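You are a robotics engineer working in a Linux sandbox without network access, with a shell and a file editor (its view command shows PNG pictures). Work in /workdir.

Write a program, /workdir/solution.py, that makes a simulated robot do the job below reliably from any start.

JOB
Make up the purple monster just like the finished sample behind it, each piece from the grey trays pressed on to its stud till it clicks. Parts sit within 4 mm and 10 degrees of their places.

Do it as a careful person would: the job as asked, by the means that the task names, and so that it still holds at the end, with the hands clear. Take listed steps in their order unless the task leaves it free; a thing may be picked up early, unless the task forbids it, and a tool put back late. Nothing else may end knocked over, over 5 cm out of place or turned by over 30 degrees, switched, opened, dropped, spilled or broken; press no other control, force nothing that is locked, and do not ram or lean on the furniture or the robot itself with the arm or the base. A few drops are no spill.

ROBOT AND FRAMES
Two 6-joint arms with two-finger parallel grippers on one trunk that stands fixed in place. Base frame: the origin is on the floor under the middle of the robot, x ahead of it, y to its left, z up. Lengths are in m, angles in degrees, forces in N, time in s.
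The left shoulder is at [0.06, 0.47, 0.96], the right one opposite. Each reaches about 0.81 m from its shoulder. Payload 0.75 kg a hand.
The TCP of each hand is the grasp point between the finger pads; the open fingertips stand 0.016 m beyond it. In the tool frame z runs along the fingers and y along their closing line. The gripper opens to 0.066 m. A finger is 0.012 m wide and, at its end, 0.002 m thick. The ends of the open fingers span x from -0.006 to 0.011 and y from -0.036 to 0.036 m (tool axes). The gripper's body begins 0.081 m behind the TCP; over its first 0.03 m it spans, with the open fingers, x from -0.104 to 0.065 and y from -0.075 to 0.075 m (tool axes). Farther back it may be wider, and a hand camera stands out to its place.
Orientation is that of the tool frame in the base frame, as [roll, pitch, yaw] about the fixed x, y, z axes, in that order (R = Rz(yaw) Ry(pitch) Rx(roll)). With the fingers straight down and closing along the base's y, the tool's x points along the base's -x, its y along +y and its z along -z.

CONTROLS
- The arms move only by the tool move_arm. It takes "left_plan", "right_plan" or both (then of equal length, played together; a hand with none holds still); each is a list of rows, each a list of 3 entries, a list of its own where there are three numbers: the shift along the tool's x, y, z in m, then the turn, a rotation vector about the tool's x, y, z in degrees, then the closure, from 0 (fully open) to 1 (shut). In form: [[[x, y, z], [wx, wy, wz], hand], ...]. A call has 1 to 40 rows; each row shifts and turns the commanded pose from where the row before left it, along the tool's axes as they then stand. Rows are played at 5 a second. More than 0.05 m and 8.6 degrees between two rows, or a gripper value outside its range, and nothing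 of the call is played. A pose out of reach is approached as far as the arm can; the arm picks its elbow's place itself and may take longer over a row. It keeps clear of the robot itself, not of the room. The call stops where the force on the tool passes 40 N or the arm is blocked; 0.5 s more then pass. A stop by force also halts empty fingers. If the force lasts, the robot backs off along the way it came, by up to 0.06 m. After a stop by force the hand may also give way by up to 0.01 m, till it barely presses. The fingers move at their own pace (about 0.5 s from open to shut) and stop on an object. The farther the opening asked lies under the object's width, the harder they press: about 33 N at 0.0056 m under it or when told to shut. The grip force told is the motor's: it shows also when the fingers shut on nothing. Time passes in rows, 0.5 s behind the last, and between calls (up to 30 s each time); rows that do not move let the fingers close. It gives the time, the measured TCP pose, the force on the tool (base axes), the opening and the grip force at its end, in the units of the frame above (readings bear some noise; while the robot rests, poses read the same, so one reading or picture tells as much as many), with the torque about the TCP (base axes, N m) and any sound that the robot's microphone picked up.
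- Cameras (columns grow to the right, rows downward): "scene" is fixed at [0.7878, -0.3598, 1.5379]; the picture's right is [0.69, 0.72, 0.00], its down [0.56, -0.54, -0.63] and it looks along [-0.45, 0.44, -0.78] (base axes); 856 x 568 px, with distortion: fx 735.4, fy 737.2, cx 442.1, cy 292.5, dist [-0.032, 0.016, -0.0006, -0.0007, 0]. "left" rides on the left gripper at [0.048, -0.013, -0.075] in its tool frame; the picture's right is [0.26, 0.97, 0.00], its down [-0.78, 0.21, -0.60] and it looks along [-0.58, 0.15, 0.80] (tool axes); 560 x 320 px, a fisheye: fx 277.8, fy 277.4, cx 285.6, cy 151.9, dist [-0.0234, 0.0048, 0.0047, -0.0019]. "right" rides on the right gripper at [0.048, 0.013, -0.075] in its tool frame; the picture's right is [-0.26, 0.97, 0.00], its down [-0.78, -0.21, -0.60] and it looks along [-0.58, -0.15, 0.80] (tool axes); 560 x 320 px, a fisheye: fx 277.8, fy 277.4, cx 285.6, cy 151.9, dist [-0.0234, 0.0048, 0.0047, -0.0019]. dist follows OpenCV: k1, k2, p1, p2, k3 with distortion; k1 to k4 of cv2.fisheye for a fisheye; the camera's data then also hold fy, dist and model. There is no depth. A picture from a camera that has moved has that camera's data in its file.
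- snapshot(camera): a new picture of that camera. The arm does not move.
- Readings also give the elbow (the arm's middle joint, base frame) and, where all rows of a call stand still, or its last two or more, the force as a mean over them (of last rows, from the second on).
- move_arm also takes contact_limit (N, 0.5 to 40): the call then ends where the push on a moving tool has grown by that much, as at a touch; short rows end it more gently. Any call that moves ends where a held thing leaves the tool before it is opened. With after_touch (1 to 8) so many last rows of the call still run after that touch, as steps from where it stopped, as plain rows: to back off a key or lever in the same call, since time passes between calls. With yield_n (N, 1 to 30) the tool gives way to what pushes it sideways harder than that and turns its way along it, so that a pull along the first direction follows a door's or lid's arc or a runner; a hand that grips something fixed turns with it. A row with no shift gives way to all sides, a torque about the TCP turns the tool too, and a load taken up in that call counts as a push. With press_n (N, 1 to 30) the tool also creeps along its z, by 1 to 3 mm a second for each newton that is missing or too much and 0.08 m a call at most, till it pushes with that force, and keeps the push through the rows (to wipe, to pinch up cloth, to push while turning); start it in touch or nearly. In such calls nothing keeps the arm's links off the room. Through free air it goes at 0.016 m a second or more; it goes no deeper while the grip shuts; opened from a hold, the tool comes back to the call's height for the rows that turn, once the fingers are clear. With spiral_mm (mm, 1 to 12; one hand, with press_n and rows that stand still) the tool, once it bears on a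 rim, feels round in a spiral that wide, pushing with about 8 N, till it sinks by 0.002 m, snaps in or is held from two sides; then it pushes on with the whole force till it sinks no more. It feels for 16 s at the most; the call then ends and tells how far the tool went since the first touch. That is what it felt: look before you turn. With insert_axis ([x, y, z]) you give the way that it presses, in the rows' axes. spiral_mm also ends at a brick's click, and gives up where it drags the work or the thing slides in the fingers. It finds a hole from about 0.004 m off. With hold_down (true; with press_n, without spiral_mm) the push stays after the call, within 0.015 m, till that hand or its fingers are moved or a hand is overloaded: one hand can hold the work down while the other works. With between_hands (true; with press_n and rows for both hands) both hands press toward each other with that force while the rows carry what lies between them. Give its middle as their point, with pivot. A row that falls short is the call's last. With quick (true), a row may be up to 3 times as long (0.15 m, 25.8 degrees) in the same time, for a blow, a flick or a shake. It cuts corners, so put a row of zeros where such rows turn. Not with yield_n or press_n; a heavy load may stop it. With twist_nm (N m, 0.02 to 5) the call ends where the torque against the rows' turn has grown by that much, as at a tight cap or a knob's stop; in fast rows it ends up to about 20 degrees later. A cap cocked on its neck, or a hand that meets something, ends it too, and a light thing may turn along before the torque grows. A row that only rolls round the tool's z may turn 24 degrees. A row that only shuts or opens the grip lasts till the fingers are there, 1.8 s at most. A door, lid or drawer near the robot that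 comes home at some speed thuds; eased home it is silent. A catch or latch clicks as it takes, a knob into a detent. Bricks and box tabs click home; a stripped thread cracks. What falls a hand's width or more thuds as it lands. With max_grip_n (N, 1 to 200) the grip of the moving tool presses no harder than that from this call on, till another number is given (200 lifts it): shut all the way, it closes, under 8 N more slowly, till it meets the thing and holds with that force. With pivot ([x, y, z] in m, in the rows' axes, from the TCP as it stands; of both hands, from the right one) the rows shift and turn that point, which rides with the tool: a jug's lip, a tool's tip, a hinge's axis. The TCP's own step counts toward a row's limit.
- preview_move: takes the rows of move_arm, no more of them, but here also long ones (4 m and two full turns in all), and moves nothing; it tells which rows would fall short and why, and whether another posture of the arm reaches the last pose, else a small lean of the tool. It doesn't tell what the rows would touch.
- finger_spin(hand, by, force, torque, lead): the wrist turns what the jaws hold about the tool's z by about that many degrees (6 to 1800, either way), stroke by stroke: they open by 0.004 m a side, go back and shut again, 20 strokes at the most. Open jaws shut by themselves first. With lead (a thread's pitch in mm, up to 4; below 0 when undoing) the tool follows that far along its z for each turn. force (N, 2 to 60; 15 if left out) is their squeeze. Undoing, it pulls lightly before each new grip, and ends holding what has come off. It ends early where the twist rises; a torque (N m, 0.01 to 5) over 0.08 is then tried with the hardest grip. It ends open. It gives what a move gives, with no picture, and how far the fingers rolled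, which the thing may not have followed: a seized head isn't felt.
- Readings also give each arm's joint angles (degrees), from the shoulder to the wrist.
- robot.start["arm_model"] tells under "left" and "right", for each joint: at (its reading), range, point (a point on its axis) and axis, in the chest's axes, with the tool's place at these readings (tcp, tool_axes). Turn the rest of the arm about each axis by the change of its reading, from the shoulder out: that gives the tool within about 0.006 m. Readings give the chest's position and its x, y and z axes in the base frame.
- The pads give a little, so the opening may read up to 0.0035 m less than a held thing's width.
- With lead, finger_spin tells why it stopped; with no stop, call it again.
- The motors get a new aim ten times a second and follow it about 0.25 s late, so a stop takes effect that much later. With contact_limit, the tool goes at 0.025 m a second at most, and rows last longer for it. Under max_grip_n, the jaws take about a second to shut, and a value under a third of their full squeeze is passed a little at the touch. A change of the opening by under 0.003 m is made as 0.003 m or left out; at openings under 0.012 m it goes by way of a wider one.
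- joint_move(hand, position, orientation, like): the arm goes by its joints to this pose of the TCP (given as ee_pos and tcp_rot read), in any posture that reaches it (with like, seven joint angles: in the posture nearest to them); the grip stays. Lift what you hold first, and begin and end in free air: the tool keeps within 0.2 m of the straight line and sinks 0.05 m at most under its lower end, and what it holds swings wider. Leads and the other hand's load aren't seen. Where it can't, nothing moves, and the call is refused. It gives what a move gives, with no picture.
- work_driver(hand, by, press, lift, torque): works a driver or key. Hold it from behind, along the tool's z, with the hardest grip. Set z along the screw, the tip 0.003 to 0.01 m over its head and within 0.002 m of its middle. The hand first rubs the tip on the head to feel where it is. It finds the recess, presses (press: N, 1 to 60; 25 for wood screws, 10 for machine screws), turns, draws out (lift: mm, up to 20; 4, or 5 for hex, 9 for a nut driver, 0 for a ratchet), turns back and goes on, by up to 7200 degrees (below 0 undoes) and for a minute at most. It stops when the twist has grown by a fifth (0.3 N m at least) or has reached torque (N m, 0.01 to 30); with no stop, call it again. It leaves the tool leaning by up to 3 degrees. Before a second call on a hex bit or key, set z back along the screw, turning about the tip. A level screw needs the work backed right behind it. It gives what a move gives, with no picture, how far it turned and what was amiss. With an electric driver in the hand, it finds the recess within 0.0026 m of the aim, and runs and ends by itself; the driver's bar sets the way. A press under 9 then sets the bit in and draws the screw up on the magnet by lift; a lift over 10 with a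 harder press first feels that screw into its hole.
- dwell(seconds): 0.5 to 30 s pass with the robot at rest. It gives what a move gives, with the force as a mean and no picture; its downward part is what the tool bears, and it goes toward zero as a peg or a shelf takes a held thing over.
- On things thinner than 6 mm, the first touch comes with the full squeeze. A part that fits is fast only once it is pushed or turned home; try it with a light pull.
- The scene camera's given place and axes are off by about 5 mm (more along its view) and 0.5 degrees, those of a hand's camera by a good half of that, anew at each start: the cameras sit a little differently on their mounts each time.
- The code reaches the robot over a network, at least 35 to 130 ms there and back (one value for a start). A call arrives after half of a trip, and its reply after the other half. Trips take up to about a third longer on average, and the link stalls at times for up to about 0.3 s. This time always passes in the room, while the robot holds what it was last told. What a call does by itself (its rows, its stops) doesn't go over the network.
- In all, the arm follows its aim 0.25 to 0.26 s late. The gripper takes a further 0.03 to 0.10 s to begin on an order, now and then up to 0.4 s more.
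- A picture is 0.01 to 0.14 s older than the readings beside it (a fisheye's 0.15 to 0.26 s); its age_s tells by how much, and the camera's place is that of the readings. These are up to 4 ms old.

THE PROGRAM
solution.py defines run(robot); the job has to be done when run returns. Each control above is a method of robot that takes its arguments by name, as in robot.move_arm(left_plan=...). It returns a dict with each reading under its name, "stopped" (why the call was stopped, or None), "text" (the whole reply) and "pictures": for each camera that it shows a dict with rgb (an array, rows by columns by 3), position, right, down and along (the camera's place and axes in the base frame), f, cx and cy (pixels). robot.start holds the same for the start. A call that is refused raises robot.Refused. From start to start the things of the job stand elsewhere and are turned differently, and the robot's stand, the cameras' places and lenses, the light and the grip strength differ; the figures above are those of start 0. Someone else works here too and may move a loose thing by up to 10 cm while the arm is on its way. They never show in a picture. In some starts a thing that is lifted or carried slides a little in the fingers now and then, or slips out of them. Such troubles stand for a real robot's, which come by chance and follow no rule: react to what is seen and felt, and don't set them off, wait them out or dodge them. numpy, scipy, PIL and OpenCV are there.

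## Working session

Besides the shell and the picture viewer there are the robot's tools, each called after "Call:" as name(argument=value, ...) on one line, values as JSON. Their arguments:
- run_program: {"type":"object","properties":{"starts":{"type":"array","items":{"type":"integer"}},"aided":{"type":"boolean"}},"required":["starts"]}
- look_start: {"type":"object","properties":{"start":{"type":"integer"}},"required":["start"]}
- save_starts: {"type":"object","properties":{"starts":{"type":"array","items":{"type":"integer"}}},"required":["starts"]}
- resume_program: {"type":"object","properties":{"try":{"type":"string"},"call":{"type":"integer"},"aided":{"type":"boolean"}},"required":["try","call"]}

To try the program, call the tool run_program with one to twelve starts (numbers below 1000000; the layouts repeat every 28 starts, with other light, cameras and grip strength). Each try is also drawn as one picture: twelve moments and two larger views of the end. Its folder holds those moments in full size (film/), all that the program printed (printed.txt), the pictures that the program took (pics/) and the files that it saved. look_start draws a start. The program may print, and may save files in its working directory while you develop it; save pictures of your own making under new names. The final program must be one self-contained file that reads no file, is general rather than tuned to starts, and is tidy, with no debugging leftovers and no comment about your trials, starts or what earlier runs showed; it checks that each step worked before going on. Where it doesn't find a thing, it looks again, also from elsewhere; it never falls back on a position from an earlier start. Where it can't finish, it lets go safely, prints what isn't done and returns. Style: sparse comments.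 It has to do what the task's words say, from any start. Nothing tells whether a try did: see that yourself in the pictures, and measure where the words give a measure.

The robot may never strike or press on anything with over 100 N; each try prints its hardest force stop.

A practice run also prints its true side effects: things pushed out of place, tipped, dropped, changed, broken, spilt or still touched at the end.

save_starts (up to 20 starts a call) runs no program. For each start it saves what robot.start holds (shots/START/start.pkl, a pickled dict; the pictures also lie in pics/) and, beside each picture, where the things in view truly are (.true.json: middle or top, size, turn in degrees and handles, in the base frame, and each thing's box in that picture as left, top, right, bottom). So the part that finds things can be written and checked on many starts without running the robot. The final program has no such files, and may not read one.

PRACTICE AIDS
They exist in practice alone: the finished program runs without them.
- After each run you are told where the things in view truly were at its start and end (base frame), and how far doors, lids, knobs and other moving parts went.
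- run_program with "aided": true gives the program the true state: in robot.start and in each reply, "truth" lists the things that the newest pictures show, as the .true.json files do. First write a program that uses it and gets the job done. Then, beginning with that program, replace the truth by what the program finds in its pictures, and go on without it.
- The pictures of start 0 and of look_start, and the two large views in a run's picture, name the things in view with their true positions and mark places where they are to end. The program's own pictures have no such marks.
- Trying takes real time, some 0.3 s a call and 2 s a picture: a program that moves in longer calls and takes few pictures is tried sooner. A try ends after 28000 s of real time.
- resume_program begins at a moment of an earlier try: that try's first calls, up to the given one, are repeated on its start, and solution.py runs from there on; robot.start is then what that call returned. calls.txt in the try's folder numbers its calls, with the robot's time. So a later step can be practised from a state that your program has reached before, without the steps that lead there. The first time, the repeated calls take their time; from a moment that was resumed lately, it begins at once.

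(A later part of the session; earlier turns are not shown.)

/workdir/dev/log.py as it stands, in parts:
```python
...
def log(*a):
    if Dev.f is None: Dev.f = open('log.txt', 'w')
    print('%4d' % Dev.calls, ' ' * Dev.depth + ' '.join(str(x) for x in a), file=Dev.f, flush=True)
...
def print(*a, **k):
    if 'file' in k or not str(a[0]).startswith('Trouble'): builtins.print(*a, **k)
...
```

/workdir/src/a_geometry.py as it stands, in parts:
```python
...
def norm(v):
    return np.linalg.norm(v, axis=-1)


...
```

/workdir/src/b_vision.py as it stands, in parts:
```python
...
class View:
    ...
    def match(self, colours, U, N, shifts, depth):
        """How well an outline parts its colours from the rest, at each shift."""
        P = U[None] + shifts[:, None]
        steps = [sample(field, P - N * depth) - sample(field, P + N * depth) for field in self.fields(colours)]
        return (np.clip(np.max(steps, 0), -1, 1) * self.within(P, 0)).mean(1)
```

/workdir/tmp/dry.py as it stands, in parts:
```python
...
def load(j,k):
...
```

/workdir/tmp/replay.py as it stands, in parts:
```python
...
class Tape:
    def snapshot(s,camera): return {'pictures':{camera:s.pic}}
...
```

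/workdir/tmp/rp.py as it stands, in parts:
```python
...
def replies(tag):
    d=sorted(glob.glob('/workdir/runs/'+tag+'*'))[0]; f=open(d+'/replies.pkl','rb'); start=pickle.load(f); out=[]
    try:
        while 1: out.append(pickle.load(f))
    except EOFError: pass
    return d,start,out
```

```bash
cd /workdir && cat > tmp/slide.py <<'E'
import pickle,sys,glob,numpy as np,re
from scipy.spatial.transform import Rotation as Ro
for d in sys.argv[1:]:
    f=open(d+'/replies.pkl','rb'); R=[]
    try:
        while 1: R.append(pickle.load(f))
    except EOFError: pass
    if not R[0].get('truth'): continue
    L={}
    for l in open(d+'/log.txt'):
        m=re.match(r'\s*(\d+)\s+(\w+)',l)
        if m and m[2] in 'pick set_down press_on push hold_down withdraw advance present'.split(): L[int(m[1])]=m[2]
    prev={}; out=[]; phase=''
    for k in range(1,len(R)):
        n,_,r=R[k]; phase=L.get(k-1,phase)
        if n!='move_arm': continue
        for side in('left','right'):
            if not(r[side+'_grasp_force']>10 and r[side+'_grip_width']>.012): prev.pop(side,0); continue
            M=Ro.from_euler('xyz',r[side+'_tcp_rot'],degrees=True).as_matrix(); p=np.array(r[side+'_ee_pos'])
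            c=[t for t in r.get('truth') or [] if 'monster' in t['name'] and 'body' not in t['name']]
            if not c: continue
            t=min(c,key=lambda t:np.linalg.norm(t['centre']-p-.01*M[:,2]))
            rel=(t['centre']-p)@M
            if np.linalg.norm(rel)>.035: prev.pop(side,0); continue
            yaw=(t['yaw']-np.degrees(np.arctan2(M[1,1],M[0,1])))
            if side in prev and prev[side][3]==t['name']:
                a=prev[side]; dy=(yaw-a[1]+90)%180-90; dp=np.linalg.norm(rel-a[0])*1e3; dt=t['tilt']-a[2]
                if (abs(dy)>9 and t['tilt']<30) or dp>5.5 : out.append('%d %s %s dy%.0f dp%.0f dt%d w%.1f>%.1f'%(k,phase,t['name'][8:],dy,dp,dt,a[4]*1e3,r[side+'_grip_width']*1e3))
            prev[side]=(rel,yaw,t['tilt'],t['name'],r[side+'_grip_width'])
    print(d[5:],'; '.join(out))
E
python tmp/slide.py runs/039_* runs/034_* runs/03[012]_* runs/02[5678]_* 2>&1 | cut -c1-420
```

```text
039_start130 484 press_on belly button dy-2 dp6 dt1 w19.3>19.3; 591 press_on small eye dy-25 dp3 dt0 w19.8>19.1
039_start132 127 press_on ear dy3 dp10 dt-3 w22.9>22.3; 344 press_on ear dy0 dp10 dt-2 w22.6>22.6
039_start135 479 push belly button dy24 dp1 dt3 w18.9>19.2; 575 press_on small eye dy-25 dp1 dt0 w20.1>19.5
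034_start103 314 set_down ear dy-0 dp6 dt1 w22.4>22.4; 509 press_on belly button dy-25 dp7 dt1 w19.4>18.3; 511 press_on belly button dy2 dp6 dt1 w18.3>18.3; 533 press_on nose dy-0 dp6 dt1 w16.1>15.8
034_start42 270 press_on red-handed arm dy1 dp7 dt-1 w19.2>19.2; 317 set_down ear dy1 dp10 dt-4 w23.0>23.0; 375 press_on ear dy-1 dp9 dt-5 w22.8>22.8; 430 press_on red-footed leg dy1 dp6 dt0 w24.8>24.8; 579 press_on belly button dy-3 dp9 dt1 w19.4>19.4; 604 press_on belly button dy4 dp11 dt0 w19.2>19.2; 631 press_on nose dy3 dp7 dt0 w17.0>17.0; 704 set_down small eye dy1 dp9 dt0 w19.2>19.2; 760 press_on small eye dy-
030_start31 
030_start35 172 set_down ear dy1 dp6 dt0 w22.9>22.9; 400 set_down ear dy2 dp7 dt-1 w22.9>22.9; 806 set_down small eye dy-37 dp8 dt-43 w18.9>18.9; 838 set_down small eye dy-29 dp7 dt-34 w18.9>18.9; 869 set_down small eye dy-24 dp6 dt-51 w20.1>20.1; 894 press_on small eye dy-1 dp8 dt-47 w18.9>18.9; 925 press_on small eye dy1 dp6 dt2 w19.2>19.2
030_start40 363 set_down ear dy0 dp6 dt-2 w22.8>22.8
030_start42 177 press_on ear dy1 dp6 dt-5 w22.8>22.8; 382 set_down ear dy-1 dp13 dt-5 w22.8>22.8; 408 set_down ear dy-0 dp13 dt-5 w23.0>23.0; 578 press_on belly button dy-1 dp6 dt1 w19.4>19.4; 716 press_on nose dy2 dp11 dt1 w17.2>17.2; 765 press_on small eye dy1 dp11 dt14 w19.2>19.2; 799 set_down small eye dy15 dp19 dt-19 w18.6>18.6; 800 set_down small eye dy-15 dp12 dt17 w18.6>18.6; 832 press_on small eye dy49 dp40 
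031_start42 16  belly button dy-3 dp9 dt1 w19.4>19.4; 61  belly button dy-0 dp8 dt3 w19.0>19.0
032_start42 15  belly button dy-2 dp9 dt1 w19.4>19.4; 64  belly button dy-0 dp8 dt1 w18.4>18.4
025_start5 31  ear dy-2 dp12 dt-2 w22.7>22.7; 53  ear dy-1 dp8 dt-3 w22.7>22.7
026_start5 31  ear dy-1 dp12 dt-1 w22.7>22.7; 55  ear dy-0 dp8 dt-3 w22.7>22.7; 70  ear dy-0 dp6 dt-1 w22.7>22.7; 93  ear dy1 dp8 dt-4 w23.0>23.0; 146  red-footed leg dy2 dp8 dt0 w24.9>24.9
027_start28 47 press_on red-handed arm dy1 dp6 dt0 w19.4>19.4; 105 set_down ear dy-2 dp12 dt-3 w22.8>22.8; 126 press_on ear dy-0 dp7 dt-5 w22.8>22.8; 283 press_on yellow-handed arm dy1 dp6 dt-1 w19.4>19.4; 330 set_down ear dy0 dp8 dt-4 w22.8>22.8; 356 set_down ear dy1 dp14 dt-12 w22.8>22.8; 357 set_down ear dy-2 dp7 dt11 w22.8>22.8; 656 press_on big eye dy-2 dp11 dt0 w25.5>25.5
027_start29 50 press_on red-handed arm dy-0 dp7 dt0 w19.2>19.2; 115 press_on ear dy0 dp10 dt-5 w22.4>22.4; 259 press_on yellow-handed arm dy1 dp6 dt0 w19.2>19.2; 332 set_down ear dy1 dp7 dt-4 w22.8>22.8; 354 press_on ear dy-1 dp7 dt-5 w22.8>22.8; 410 press_on red-footed leg dy-0 dp9 dt0 w24.8>24.8; 451 press_on yellow-footed leg dy0 dp7 dt0 w24.8>24.8; 525 press_on belly button dy1 dp10 dt-2 w18.4>18.4; 554 press_on 
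027_start30 610 push belly button dy23 dp1 dt-7 w18.8>19.3; 728 press_on small eye dy-20 dp2 dt-1 w19.6>19.6
027_start33 52 press_on yellow-handed arm dy1 dp7 dt2 w19.3>19.0; 98 set_down ear dy0 dp8 dt-4 w22.7>22.7; 122 press_on ear dy-1 dp18 dt-2 w22.7>22.7; 177 press_on horn dy12 dp8 dt0 w20.4>20.4; 275 press_on red-handed arm dy2 dp8 dt0 w19.3>19.3; 320 set_down ear dy1 dp7 dt-3 w22.4>22.4; 380 set_down ear dy-1 dp12 dt-1 w22.7>22.7; 402 press_on ear dy0 dp9 dt-5 w22.7>22.7; 457 press_on red-footed leg dy1 dp9 dt0 w24.6>
027_start41 54 advance red-handed arm dy-1 dp6 dt1 w19.5>19.5; 60 set_down red-handed arm dy1 dp6 dt-1 w19.5>19.5; 518 press_on belly button dy1 dp6 dt1 w19.5>19.5; 612 press_on small eye dy2 dp7 dt0 w20.1>20.1; 637 press_on small eye dy0 dp12 dt23 w19.5>19.5; 659 push small eye dy6 dp12 dt-39 w18.8>18.8
027_start42 308 press_on red-handed arm dy-0 dp6 dt0 w19.2>19.2; 354 set_down ear dy0 dp13 dt-6 w22.8>22.8; 379 set_down ear dy0 dp13 dt-4 w23.2>23.4; 458 press_on red-footed leg dy1 dp6 dt0 w24.8>24.8; 501 press_on yellow-footed leg dy0 dp6 dt0 w24.8>24.8; 544 press_on belly button dy1 dp10 dt0 w19.4>19.4; 571 press_on belly button dy2 dp15 dt1 w19.6>19.6; 626 press_on big eye dy2 dp6 dt1 w24.4>24.4; 653 press_on sm
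027_start43 314 press_on ear dy2 dp7 dt-4 w22.8>22.8
027_start48 122 press_on ear dy1 dp10 dt-4 w22.7>22.7; 347 press_on ear dy-2 dp10 dt-3 w22.7>22.7; 561 press_on nose dy2 dp6 dt1 w15.9>15.9
027_start51 
027_start53 
027_start54 107 set_down ear dy-2 dp9 dt-3 w22.8>22.8; 352 set_down ear dy3 dp10 dt-2 w22.8>22.8; 640 press_on big eye dy1 dp6 dt0 w26.2>26.2; 694 press_on small eye dy2 dp6 dt0 w19.9>19.9
027_start55 121 press_on ear dy-1 dp11 dt0 w22.8>22.8; 555 press_on nose dy1 dp8 dt1 w17.2>17.2; 592 press_on big eye dy-1 dp8 dt0 w24.8>24.8
028_start31 708 set_down small eye dy8 dp7 dt-38 w18.6>18.6; 770 press_on small eye dy-34 dp6 dt-37 w18.6>18.6; 771 press_on small eye dy-23 dp1 dt-50 w18.6>18.6
028_start35 352 set_down ear dy2 dp8 dt-3 w22.6>22.6
028_start40 103 set_down ear dy1 dp6 dt14 w22.7>22.7; 932 press_on small eye dy11 dp3 dt-48 w18.7>18.7
028_start46 341 press_on ear dy44 dp6 dt-4 w22.6>22.6; 780 set_down small eye dy-0 dp7 dt0 w17.5>17.5
```

```bash
cd /workdir && grep -n " 60[5-9] \| 61[0-4] " runs/027_start30/log.txt | grep -v locate | cut -c1-150; cat > solution.py <<'E'
def run(robot):
    def say(r):
        print(r.get('left_tcp_rot'), r.get('left_grip_width'), r.get('left_ft_torque'), r.get('heard'), [(t['centre'], t['yaw'], t['tilt']) for t in r['truth'] if 'belly' in t['name'] or 'body' in t['name']])
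    say(robot.start)
    for k in range(3):
        robot.move_arm(left_plan=[[[0, 0, 0], [0, 0, 4], 1]] * 2 + [[[0, 0, 0], [0, 0, 0], 1]])
        say(robot.snapshot(camera='left'))
    robot.move_arm(left_plan=[[[0, 0, 0], [0, 0, 0], 0.55]] * 3)
    say(robot.snapshot(camera='left'))
E
```

```text
559: 606   arrive [-0.1  -0.43  0.57] 4
560: 607   look 153 left <349 192 823 h-44 t2> tool 0.1 0.0 body 0.2 0.1 held [ 0.05 -0.01  0.05] 0.9 misfit [-0.03  0.7   9.55] 0.4s
561: 607   push left orange button
562: 608    pushed [-0.36  0.29  3.26] F [ 0.3 -0.6  1.7] [ 0.1 -0.2  0. ] 
563: 609    pushed [-0.15  0.15  1.26] F [-0.6 -0.2  6.7] [0.3 0.3 0.3] 
564: 610    pushed [-0.1   0.05 -0.23] F [-1.6  1.6  9.9] [1.  0.1 0. ] snap
565: 610    -> True 0.0s
566: 610   withdraw left orange button
567: 614    look 154 left <350 192 859 h-43 t2> tool 0.1 0.1 body 0.4 -0.2 0.4s
568: 614 advance nose False
569: 614  route nose
570: 614   -> [right [0.839 0 0 0] False] 0.5s
571: 614  pick right nose [0.839 0 0 0]
572: 614   take_hold right nose  0.0306 [0.0131 0.0191]
```

Call:
resume_program(try="039_start135", call=481, aided=true)

```text
start 135: the program ran to its end; ended at 1053 s after 8 calls; force stops 0; side effects: none; picture: runs/040_start135/film.png
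truly, at the start (base frame, m): monster body middle [0.406, 0.2, 0.771], turned 57.0 degrees; monster big eye middle [0.349, -0.131, 0.766], turned -83.0 degrees; monster nose middle [0.342, -0.077, 0.762], turned -83.0 degrees; monster small eye middle [0.248, 0.027, 0.765], turned -83.0 degrees; monster belly button middle [0.255, -0.028, 0.76], turned -83.0 degrees; monster horn middle [0.363, 0.564, 0.765], turned 88.0 degrees; monster ear middle [0.327, 0.037, 0.766], turned -83.0 degrees; monster yellow-handed arm middle [0.285, 0.427, 0.764], turned -89.0 degrees; monster red-footed leg middle [0.282, 0.592, 0.767], turned -89.0 degrees; monster small eye middle [0.262, -0.082, 0.765], turned -83.0 degrees; monster belly button middle [0.269, -0.137, 0.76], turned -83.0 degrees; monster horn middle [0.365, 0.469, 0.765], turned 88.0 degrees; monster ear middle [0.335, -0.022, 0.766], turned -83.0 degrees; monster red-handed arm middle [0.282, 0.537, 0.764], turned -89.0 degrees; monster yellow-footed leg middle [0.285, 0.482, 0.767], turned -89.0 degrees; face tray middle [0.299, -0.052, 0.755], turned -83.0 degrees
truly, at the end (base frame, m): monster body middle [0.312, 0.2, 0.771], turned 165.0 degrees; monster big eye middle [0.349, -0.131, 0.766], turned -83.0 degrees; monster nose middle [0.342, -0.077, 0.762], turned -83.0 degrees; monster small eye middle [0.248, 0.027, 0.765], turned -83.0 degrees; monster belly button middle [0.341, 0.236, 0.801], turned 75.0 degrees; monster horn middle [0.311, 0.105, 0.771], turned -15.0 degrees; monster ear middle [0.232, 0.185, 0.771], turned 75.0 degrees; monster yellow-handed arm middle [0.4, 0.192, 0.771], turned -105.0 degrees; monster red-footed leg middle [0.363, 0.292, 0.771], turned -15.0 degrees;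 monster small eye middle [0.262, -0.082, 0.765], turned -83.0 degrees; monster belly button middle [0.304, 0.246, 0.801], turned 10.0 degrees; monster horn middle [0.263, 0.118, 0.771], turned 165.0 degrees; monster ear middle [0.372, 0.146, 0.771], turned -105.0 degrees; monster red-handed arm middle [0.231, 0.239, 0.771], turned 75.0 degrees; monster yellow-footed leg middle [0.315, 0.306, 0.771], turned -15.0 degrees; rubber stamp middle [0.475, -0.45, 0.789], turned 0.0 degrees
[178.8, -1.8, 132.2] 0.0192 [-0.03, 0.08, 0.02] snap [([0.312, 0.2, 0.771], 166.0, 0), ([0.341, 0.236, 0.801], 76.0, 0), ([0.305, 0.245, 0.801], 11.0, 5)]
None None None None [([0.312, 0.2, 0.771], 165.0, 0), ([0.341, 0.236, 0.801], 75.0, 0), ([0.304, 0.246, 0.801], 10.0, 1)]
None None None None [([0.312, 0.2, 0.771], 165.0, 0), ([0.341, 0.236, 0.801], 75.0, 0), ([0.304, 0.246, 0.801], 10.0, 0)]
None None None None [([0.312, 0.2, 0.771], 165.0, 0), ([0.341, 0.236, 0.801], 75.0, 0), ([0.304, 0.246, 0.801], 10.0, 0)]
None None None None [([0.312, 0.2, 0.771], 165.0, 0), ([0.341, 0.236, 0.801], 75.0, 0), ([0.304, 0.246, 0.801], 10.0, 0)]
```

```bash
cd /workdir && cat > tmp/held.py <<'E'
import cv2,glob,sys,numpy as np,os,json
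rows=[]
for run in sys.argv[1:]:
    T=[]
    for p in sorted(glob.glob('/workdir/runs/%s/pics/*.png'%run)):
        if 'scene' in p: continue
        im=cv2.imread(p)[::-1,::-1]
        c=im[150:290,205:345] 
        h=cv2.cvtColor(np.ascontiguousarray(c),cv2.COLOR_BGR2HSV).astype(int)
        n=max((((abs(h[...,0]*2-a)<11)&(h[...,1]>140)&(h[...,2]>70)).sum()) for a in (221,20))
        k=int(os.path.basename(p)[:3])
        if n>450 and k>430: T.append(cv2.putText(cv2.resize(c,(160,160),interpolation=cv2.INTER_CUBIC),os.path.basename(p)[:5],(2,12),0,.45,(255,255,0),1))
    T=T[:27]
    while len(T)%9: T.append(T[0]*0)
    rows+=[np.hstack(T[i:i+9]) for i in range(0,len(T),9)]
cv2.imwrite('/workdir/tmp/z.png',np.vstack(rows))
E
python tmp/held.py 038_start135 038_start132
```

```text
(no output)
```

View /workdir/tmp/z.png

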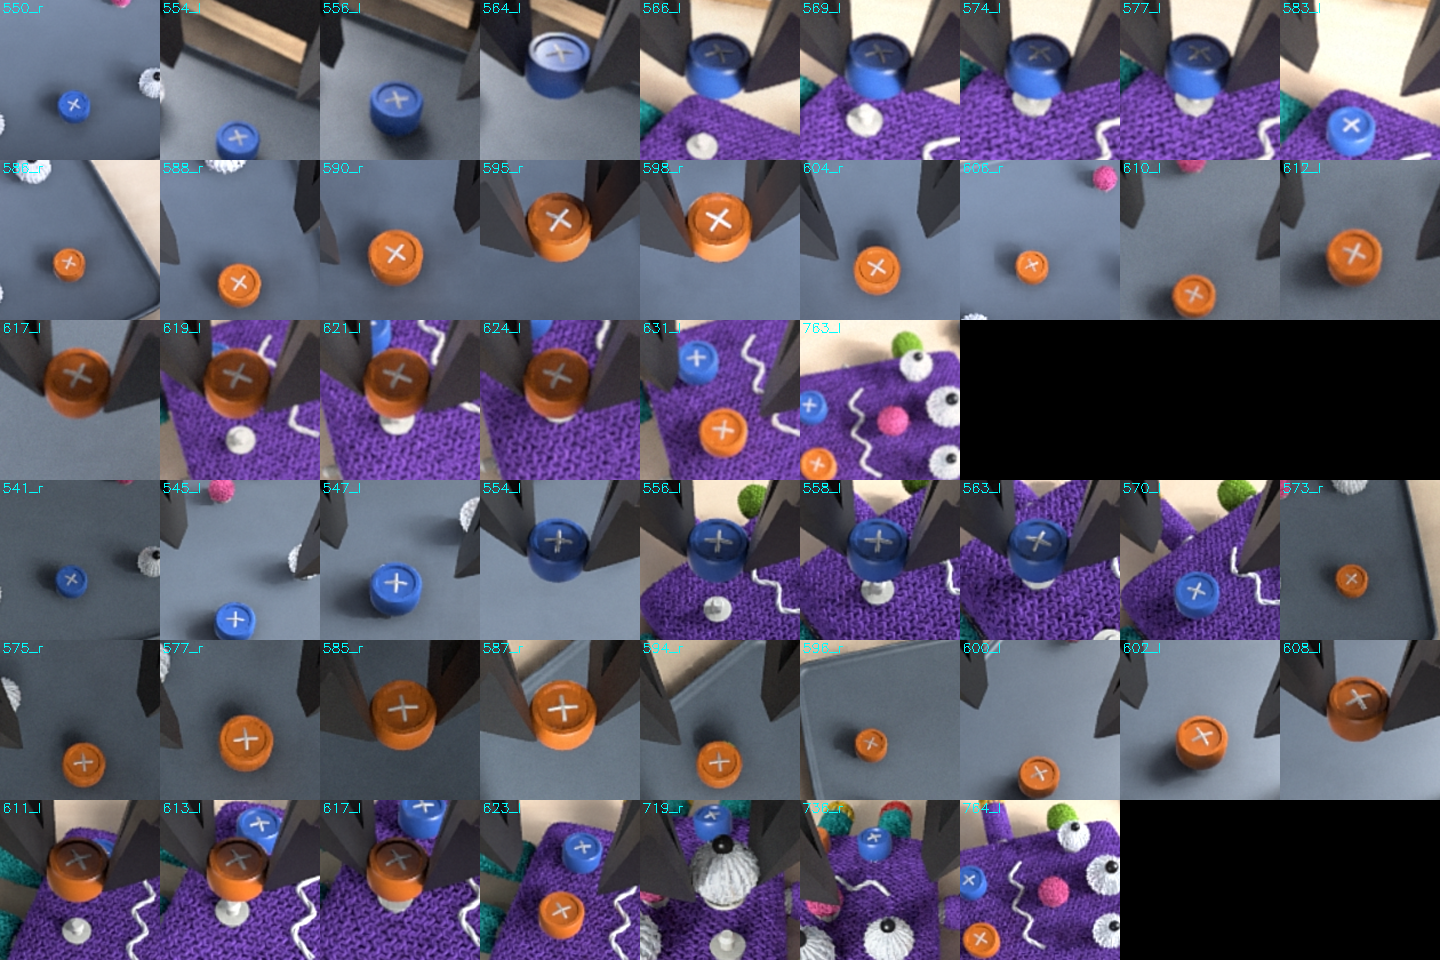

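```bash
cd /workdir && tail -n +118 dev/log.py; cat dev/drop.py; cat tmp/dry.py | tail -n +5; sed -n 40,172p src/a_geometry.py; cat src/c_belief.py | sed -n 50,110p
```

```text
def keep(job):
    if not isinstance(job.left.robot, Spy): return
    with open('state%04d.pkl' % Dev.calls, 'wb') as f:
        p = Keep(f); p.names = {id(v): k for k, v in globals().items() if isinstance(v, (type, Solid)) and getattr(v, '__module__', '') == Job.__module__}; p.dump((job, Dev.n))
def fetch(path, robot):
    u = Fetch(open(path, 'rb')); u.robot = robot; Dev.job, Dev.n = u.load(); Dev.calls = int(path[-8:-4]); return Dev.job
_advance = Job.advance
def advance(self, *a): keep(self); return _advance(self, *a)
Job.advance = advance
import builtins
def print(*a, **k):
    if 'file' in k or not str(a[0]).startswith('Trouble'): builtins.print(*a, **k)
_run = run
def run(robot):
    try:
        spy = Spy(robot)
        if robot.start['time_s'] > 1:
            path, *names = open('/workdir/tmp/resume.txt').read().strip().split('\n'); job = fetch(path, spy)
            for p in job.pieces:
                vars(p).setdefault('studied', False); vars(p).setdefault('strayed', False); vars(p).setdefault('stopovers', []); vars(p).setdefault('cross', None)
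                if p.tumbled: p.tumble()
            for a in job.arms: a.time = 0
            if names: Job.work = lambda s: s.put_on([p for n in names for p in s.pieces if p.name == n])
            Job.__new__, Job.__init__, Job.survey = staticmethod(lambda c, *a: job), (lambda s, r: None), (lambda s: None)
        _run(spy)
    except Exception: log(traceback.format_exc()); raise
    finally: log('END real %.0f cpu %.0f' % (time.time() - Dev.t0, time.process_time()))


# drops every piece once on its way, to try the recovery
Dev.dropped = {n for n in DESIGN if n not in ('first ear', 'nose', 'first small eye')}
_travel = Job.travel
def truth_of(job, piece, tag):
    r = job.left.robot.snapshot(camera='scene')
    key = piece.name if piece.kind in CUFFS else 'belly button' if piece.kind == 'button' else 'monster ' + piece.kind
    for t in r.get('truth', []):
        if key in t['name'] and t['centre'][2] < .83: log(tag, t['name'], t['centre'], t['yaw'], t['tilt'])
def travel(self, arm, goal, opening=None):
    piece = arm.load
    if isinstance(piece, Piece) and piece.name not in Dev.dropped and arm.in_step:
        Dev.dropped.add(piece.name)
        path = self.way_to(arm, goal, arm.width)
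        arm.follow(path[:max(2, int(len(path) * (.1, .3, .6, .8)[int(self.left.time) % 4]))])
        log('DROP', piece.name, show(arm.world))
        arm.play([], arm.width + .008, still=4); arm.play([], 0, still=4)
        truth_of(self, piece, 'FELL')
        raise Trouble('the held thing left the tool')
    return _travel(self, arm, goal, opening)
Job.travel = travel
_pick = Job.pick
def pick(self, arm, piece, grasp):
    if piece.tumbled: log('BELIEF', piece.name, piece.middle / MM, piece.world[:3, 2])
    return _pick(self, arm, piece, grasp)
Job.pick = pick
class Fake:
    def __init__(s,k): s.start=pickle.load(open(f'/workdir/shots/{k}/start.pkl','rb'))
def follow(s,path,opening=None):
    s.q=s.aim=path[-1]; s.parked=False; Dev.calls+=1
    if opening is not None: s.width=opening
def play(s,aims,opening=None,still=0):
    Dev.calls+=1
    if opening==0:
        p=min([p for p in Dev.job.pieces if not p.fixed],key=lambda p:norm(p.middle-s.world[:3,3])); s.width=p.width-.0013 if norm(p.middle-s.world[:3,3])<.03 else .005
    elif opening is not None: s.width=opening
def arrive(s,T,*a,**k): s.q=s.aim=s.reach(T); Dev.calls+=2; return 0
Arm.follow=follow; Arm.play=play; Arm.arrive=arrive; Arm.creep=lambda s,a:None; Arm.jump=lambda s,q:setattr(s,'in_step',True); World.look=lambda s,arm,*n:None; Job.study=lambda s,p:None
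def push(s,arm,piece): log('push at',show(arm.world),np.degrees(arm.q).round(),'' if piece.cross is None else 'CROSS %.0f'%(wrap(4*(heading(piece.world[:3,0])-heading(s.body.world[:3,0])))/4/DEG)); arm.clicked=True; return True
Job.push=push
_lg=Job.let_go; rng=np.random.default_rng(0)
def let_go(s,arm):
    t=arm.load; _lg(s,arm)
    if t is s.body: t.T=t.T@pose(turn(EZ*rng.normal()*2.5*DEG),np.r_[rng.normal(size=2)*.002,0])
Job.let_go=let_go
def load(j,k):
    T=pickle.load(open(f'/workdir/tmp/lay{k}.pkl','rb')); get=lambda n:[t for t in T if n in t['name'] and t['centre'][2]<.79]
    def flat(t,c,yaw): t.found_at(pose(turn(EZ*yaw*DEG),[c[0],c[1],TABLE_Z]))
    b=get('monster body')[0]; flat(j.body,b['centre'],b['yaw']); s=[t for t in T if 'finished' in t['name']]
    flat(j.sample,*((s[0]['centre'],s[0]['yaw']+90) if s else (np.array(b['centre'])+[.15,0,0],0)))
    used=set()
    for p in j.pieces:
        c=[t for t in get(p.name if p.kind in CUFFS else 'monster belly button' if p.kind=='button' else 'monster '+p.kind) if tuple(np.round(t['centre'],2)) not in used][0]; used.add(tuple(np.round(c['centre'],2)))
        R=turn(EZ*c['yaw']*DEG)@turn(-EX*c['tilt']*DEG); 
        if p.kind=='horn' and R[1,2]>-.5: R=turn(EZ*(c['yaw']+180)*DEG)@turn(EY*90*DEG)
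        p.found_at(p.resting(R,np.r_[c['centre'][:2],TRAY_Z]))
    leg=get('leg')[0]; yaw=leg['yaw']; c=np.mean([t['centre'] for t in get('-footed')+get('-handed')],0)+level((yaw+90)*DEG)*.03; flat(j.trays[0],c,yaw)
    ft=get('face tray'); flat(j.trays[1],*((ft[0]['centre'],ft[0]['yaw']) if ft else (np.mean([p.middle for p in j.pieces if p.on_top or p.kind=='ear'],0),get('monster nose')[0]['yaw'])))
    j.fence()
    for p in j.pieces: p.cross=CROSS if p.kind=="button" else None
if __name__=='__main__':
  for k in map(int,sys.argv[1:]):
    Dev.f=open(f'/workdir/tmp/dry{k}.txt','w'); Dev.calls=0; t0=time.time(); j=Job(Fake(k)); load(j,k); j.survey=lambda:None; j.inspect=lambda:[]
    import io,contextlib,collections; out=io.StringIO()
    try:
        with contextlib.redirect_stdout(out): j.work()
    except Exception: traceback.print_exc()
    Dev.f.flush(); L=open(f'/workdir/tmp/dry{k}.txt').read()
    print(k,'left over',[p.name for p in j.pieces if not p.fixed],'drags',L.count('handle'),'relays',L.count('set_down'),'right',L.count('press_on right'),'%.0fs'%(time.time()-t0),dict(collections.Counter(l.split(None,1)[1].strip()[:60] for l in L.splitlines() if 'TROUBLE' in l or 'Traceback' in l)),flush=True)
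import atexit; atexit.register(os.remove,"/workdir/tmp/drylib%d.py"%os.getpid())

def pose(R=np.eye(3), p=(0, 0, 0)):
    T = np.eye(4)
    T[:3, :3], T[:3, 3] = R, p
    return T


def inverse(T):
    return pose(T[:3, :3].T, -T[:3, :3].T @ T[:3, 3])


def apply(T, X):
    return np.asarray(X) @ T[:3, :3].T + T[:3, 3]


def shifted(T, offset):
    return pose(T[:3, :3], T[:3, 3] + offset)


def adjoint(T):
    A = np.zeros((6, 6))
    A[:3, :3] = A[3:, 3:] = T[:3, :3]
    A[3:, :3] = np.cross(T[:3, 3], T[:3, :3].T).T
    return A


def axes_along(z):
    """A rotation whose z axis is z and whose y axis is level."""
    y = unit(np.cross(EZ, z)) if abs(z[2]) < 0.999 else EY
    x = unit(np.cross(y, z))
    return np.c_[x, np.cross(z, x), z]


def lean(direction, tilt):
    """The hand with its fingers tilted from straight down toward a direction, which its camera looks along too."""
    return turn(EZ * direction) @ turn(-EY * tilt) @ DOWN


def heading(v):
    return np.arctan2(v[1], v[0])


def level(angle):
    return np.array([np.cos(angle), np.sin(angle), 0])


def wrap(angle):
    return (angle + np.pi) % (2 * np.pi) - np.pi


def swing(axis, a, b):
    """The angle about an axis that takes a toward b."""
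    return np.arctan2(np.linalg.det([axis, a, b]), a @ b - (axis @ a) * (axis @ b))


def aligned(R, own, wanted):
    """The rotation nearest to R that turns its own direction into the wanted one."""
    normal = unit(np.cross(R @ own, wanted) + 1e-9 * R[:, 1])
    return turn(normal * swing(normal, R @ own, wanted)) @ R


def between(A, B, share):
    R = turn(turn_of(B[:3, :3] @ A[:3, :3].T) * share) @ A[:3, :3]
    return pose(R, A[:3, 3] + (B[:3, 3] - A[:3, 3]) * share)


def apart(A, B):
    return norm(A[:3, 3] - B[:3, 3]), norm(turn_of(A[:3, :3].T @ B[:3, :3]))


def stepped(A, B, length, angle):
    """Poses from A to B in steps of no more than this length and angle; A is left out."""
    count = int(np.max(np.divide(apart(A, B), (length, angle)))) + 1
    return [between(A, B, (k + 1) / count) for k in range(count)]


def spheres(points, radius):
    return np.c_[np.reshape(points, (-1, 3)), np.broadcast_to(radius, len(points))]


def moved(T, balls):
    return np.hstack([apply(T, balls[:, :3]), balls[:, 3:]])


def gap_between(balls, others):
    return (cdist(balls[:, :3], others[:, :3]) - balls[:, 3:] - others[:, 3]).min(initial=1.0)


def revolve(profile, n):
    """Points of a body turned about z; the profile lists (z, radius) in mm."""
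    z, r = np.array(profile, float).T * MM
    a = np.arange(n) * 2 * np.pi / n
    return np.c_[np.outer(r, np.cos(a)).ravel(), np.outer(r, np.sin(a)).ravel(), np.repeat(z, n)]


def corners(xs, ys, zs):
    return np.array([(x, y, z) for x in xs for y in ys for z in zs]) * MM


class Solid:
    """A convex part, in the frame of its owner; one with a facing is a small mark, seen only from that side."""

    def __init__(self, points, colours=(), rough=None, noise=0.5, facing=None, fuzz=0.0):
        self.points, self.colours, self.noise, self.facing, self.fuzz = points, tuple(colours), noise, facing, fuzz
        self.planes = np.unique(ConvexHull(points if rough is None else rough).equations.round(6), axis=0)
        self.centre = (points.min(0) + points.max(0)) / 2
        self.radius = norm(points - self.centre).max()

    def hides(self, eye, X, margin, beyond=False):
        """Which of the sight lines from eye to the points X pass through this part."""
        hidden = np.zeros(len(X), bool)
        near = norm(np.cross(unit(X - eye), self.centre - eye)) < self.radius + margin
        if near.any():
            slope = (X[near] - eye) @ self.planes[:, :3].T + 1e-12
            t = (margin - self.planes[:, :3] @ eye - self.planes[:, 3]) / slope
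            enter = np.where(slope < 0, t, 0).max(1)
            hidden[near] = enter < np.minimum(np.where(slope > 0, t, 9).min(1), 9 if beyond else 1)
        return hidden

    def faces(self, toward):
        return self.facing is None or toward @ self.facing > (-0.1 if self.colours == ('black',) else 0.2)

    def outside(self, X):
        return (self.planes[:, :3] @ X.reshape(-1, 3).T + self.planes[:, 3:]).max(0).reshape(X.shape[:-1])

    @cached_property
    def balls(self):
        """Small spheres strewn over a part with few corners."""
        X = np.concatenate([np.linspace(a, b, 8) for a, b in combinations(self.points, 2)])
        return spheres(X[np.unique((X / 0.012).round(), axis=0, return_index=True)[1]], 4 * MM)


# ---------------------------------------------------------------- shapes
    def step(self, change):
        self.values = self.values + change


def spread(degrees, mm):
    return np.r_[np.ones(3) * degrees * DEG, np.ones(3) * mm * MM]


class Frame:
    """An uncertain pose on a parent frame; its errors are a turn and a shift in its own axes."""

    def __init__(self, belief, T, errors, parent=None):
        self.belief, self.T, self.parent = belief, T, parent
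        self.index = belief.add(self, errors)

    def step(self, change):
        self.T = self.T @ pose(turn(change[:3]), change[3:])

    def linear(self):
        """The pose in the room and its twist for each error in the belief."""
        T, J = self.parent.linear() if self.parent else (np.eye(4), np.zeros((6, len(self.belief.P))))
        T = T @ self.T
        J[:, self.index] += adjoint(T)
        return T, J

    @property
    def world(self):
        return self.parent.world @ self.T if self.parent else self.T

    def loosen(self, errors, keep=1.0):
        """Adds errors that are given in the parent's axes; keep is the share of the old ones that stays."""
        A = adjoint(pose(self.T[:3, :3].T)) * errors
        self.belief.fade(self.index, keep, A @ A.T)

    def put(self, T, errors, parent=None):
        self.T, self.parent = T, parent
        self.loosen(errors, 0.0)

    def hang_on(self, parent):
        T, J = self.linear()
        self.T, self.parent = T, parent
        if parent:
            above, moves = parent.linear()
            self.T, J = inverse(above) @ T, J - moves
        F = np.eye(len(self.belief.P))
        F[self.index] = adjoint(inverse(T)) @ J
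        self.belief.P = F @ self.belief.P @ F.T

    def tie(self, points, normals, offsets, error, other=None):
        """Tells the belief that these points of the frame lie on these planes of the other frame, or of the room."""
        def measure(_):
            T, J = self.linear()
            if other:
                above, moves = other.linear()
                T, J = inverse(above) @ T, adjoint(inverse(above)) @ (J - moves)
            X = apply(T, points)
            A = np.c_[np.cross(X, normals), normals] @ J / error
            return A.T @ A, A.T @ ((X * normals).sum(1) - offsets) / error

        normals = np.array(normals, float)
        self.belief.fit(measure, 2)
```

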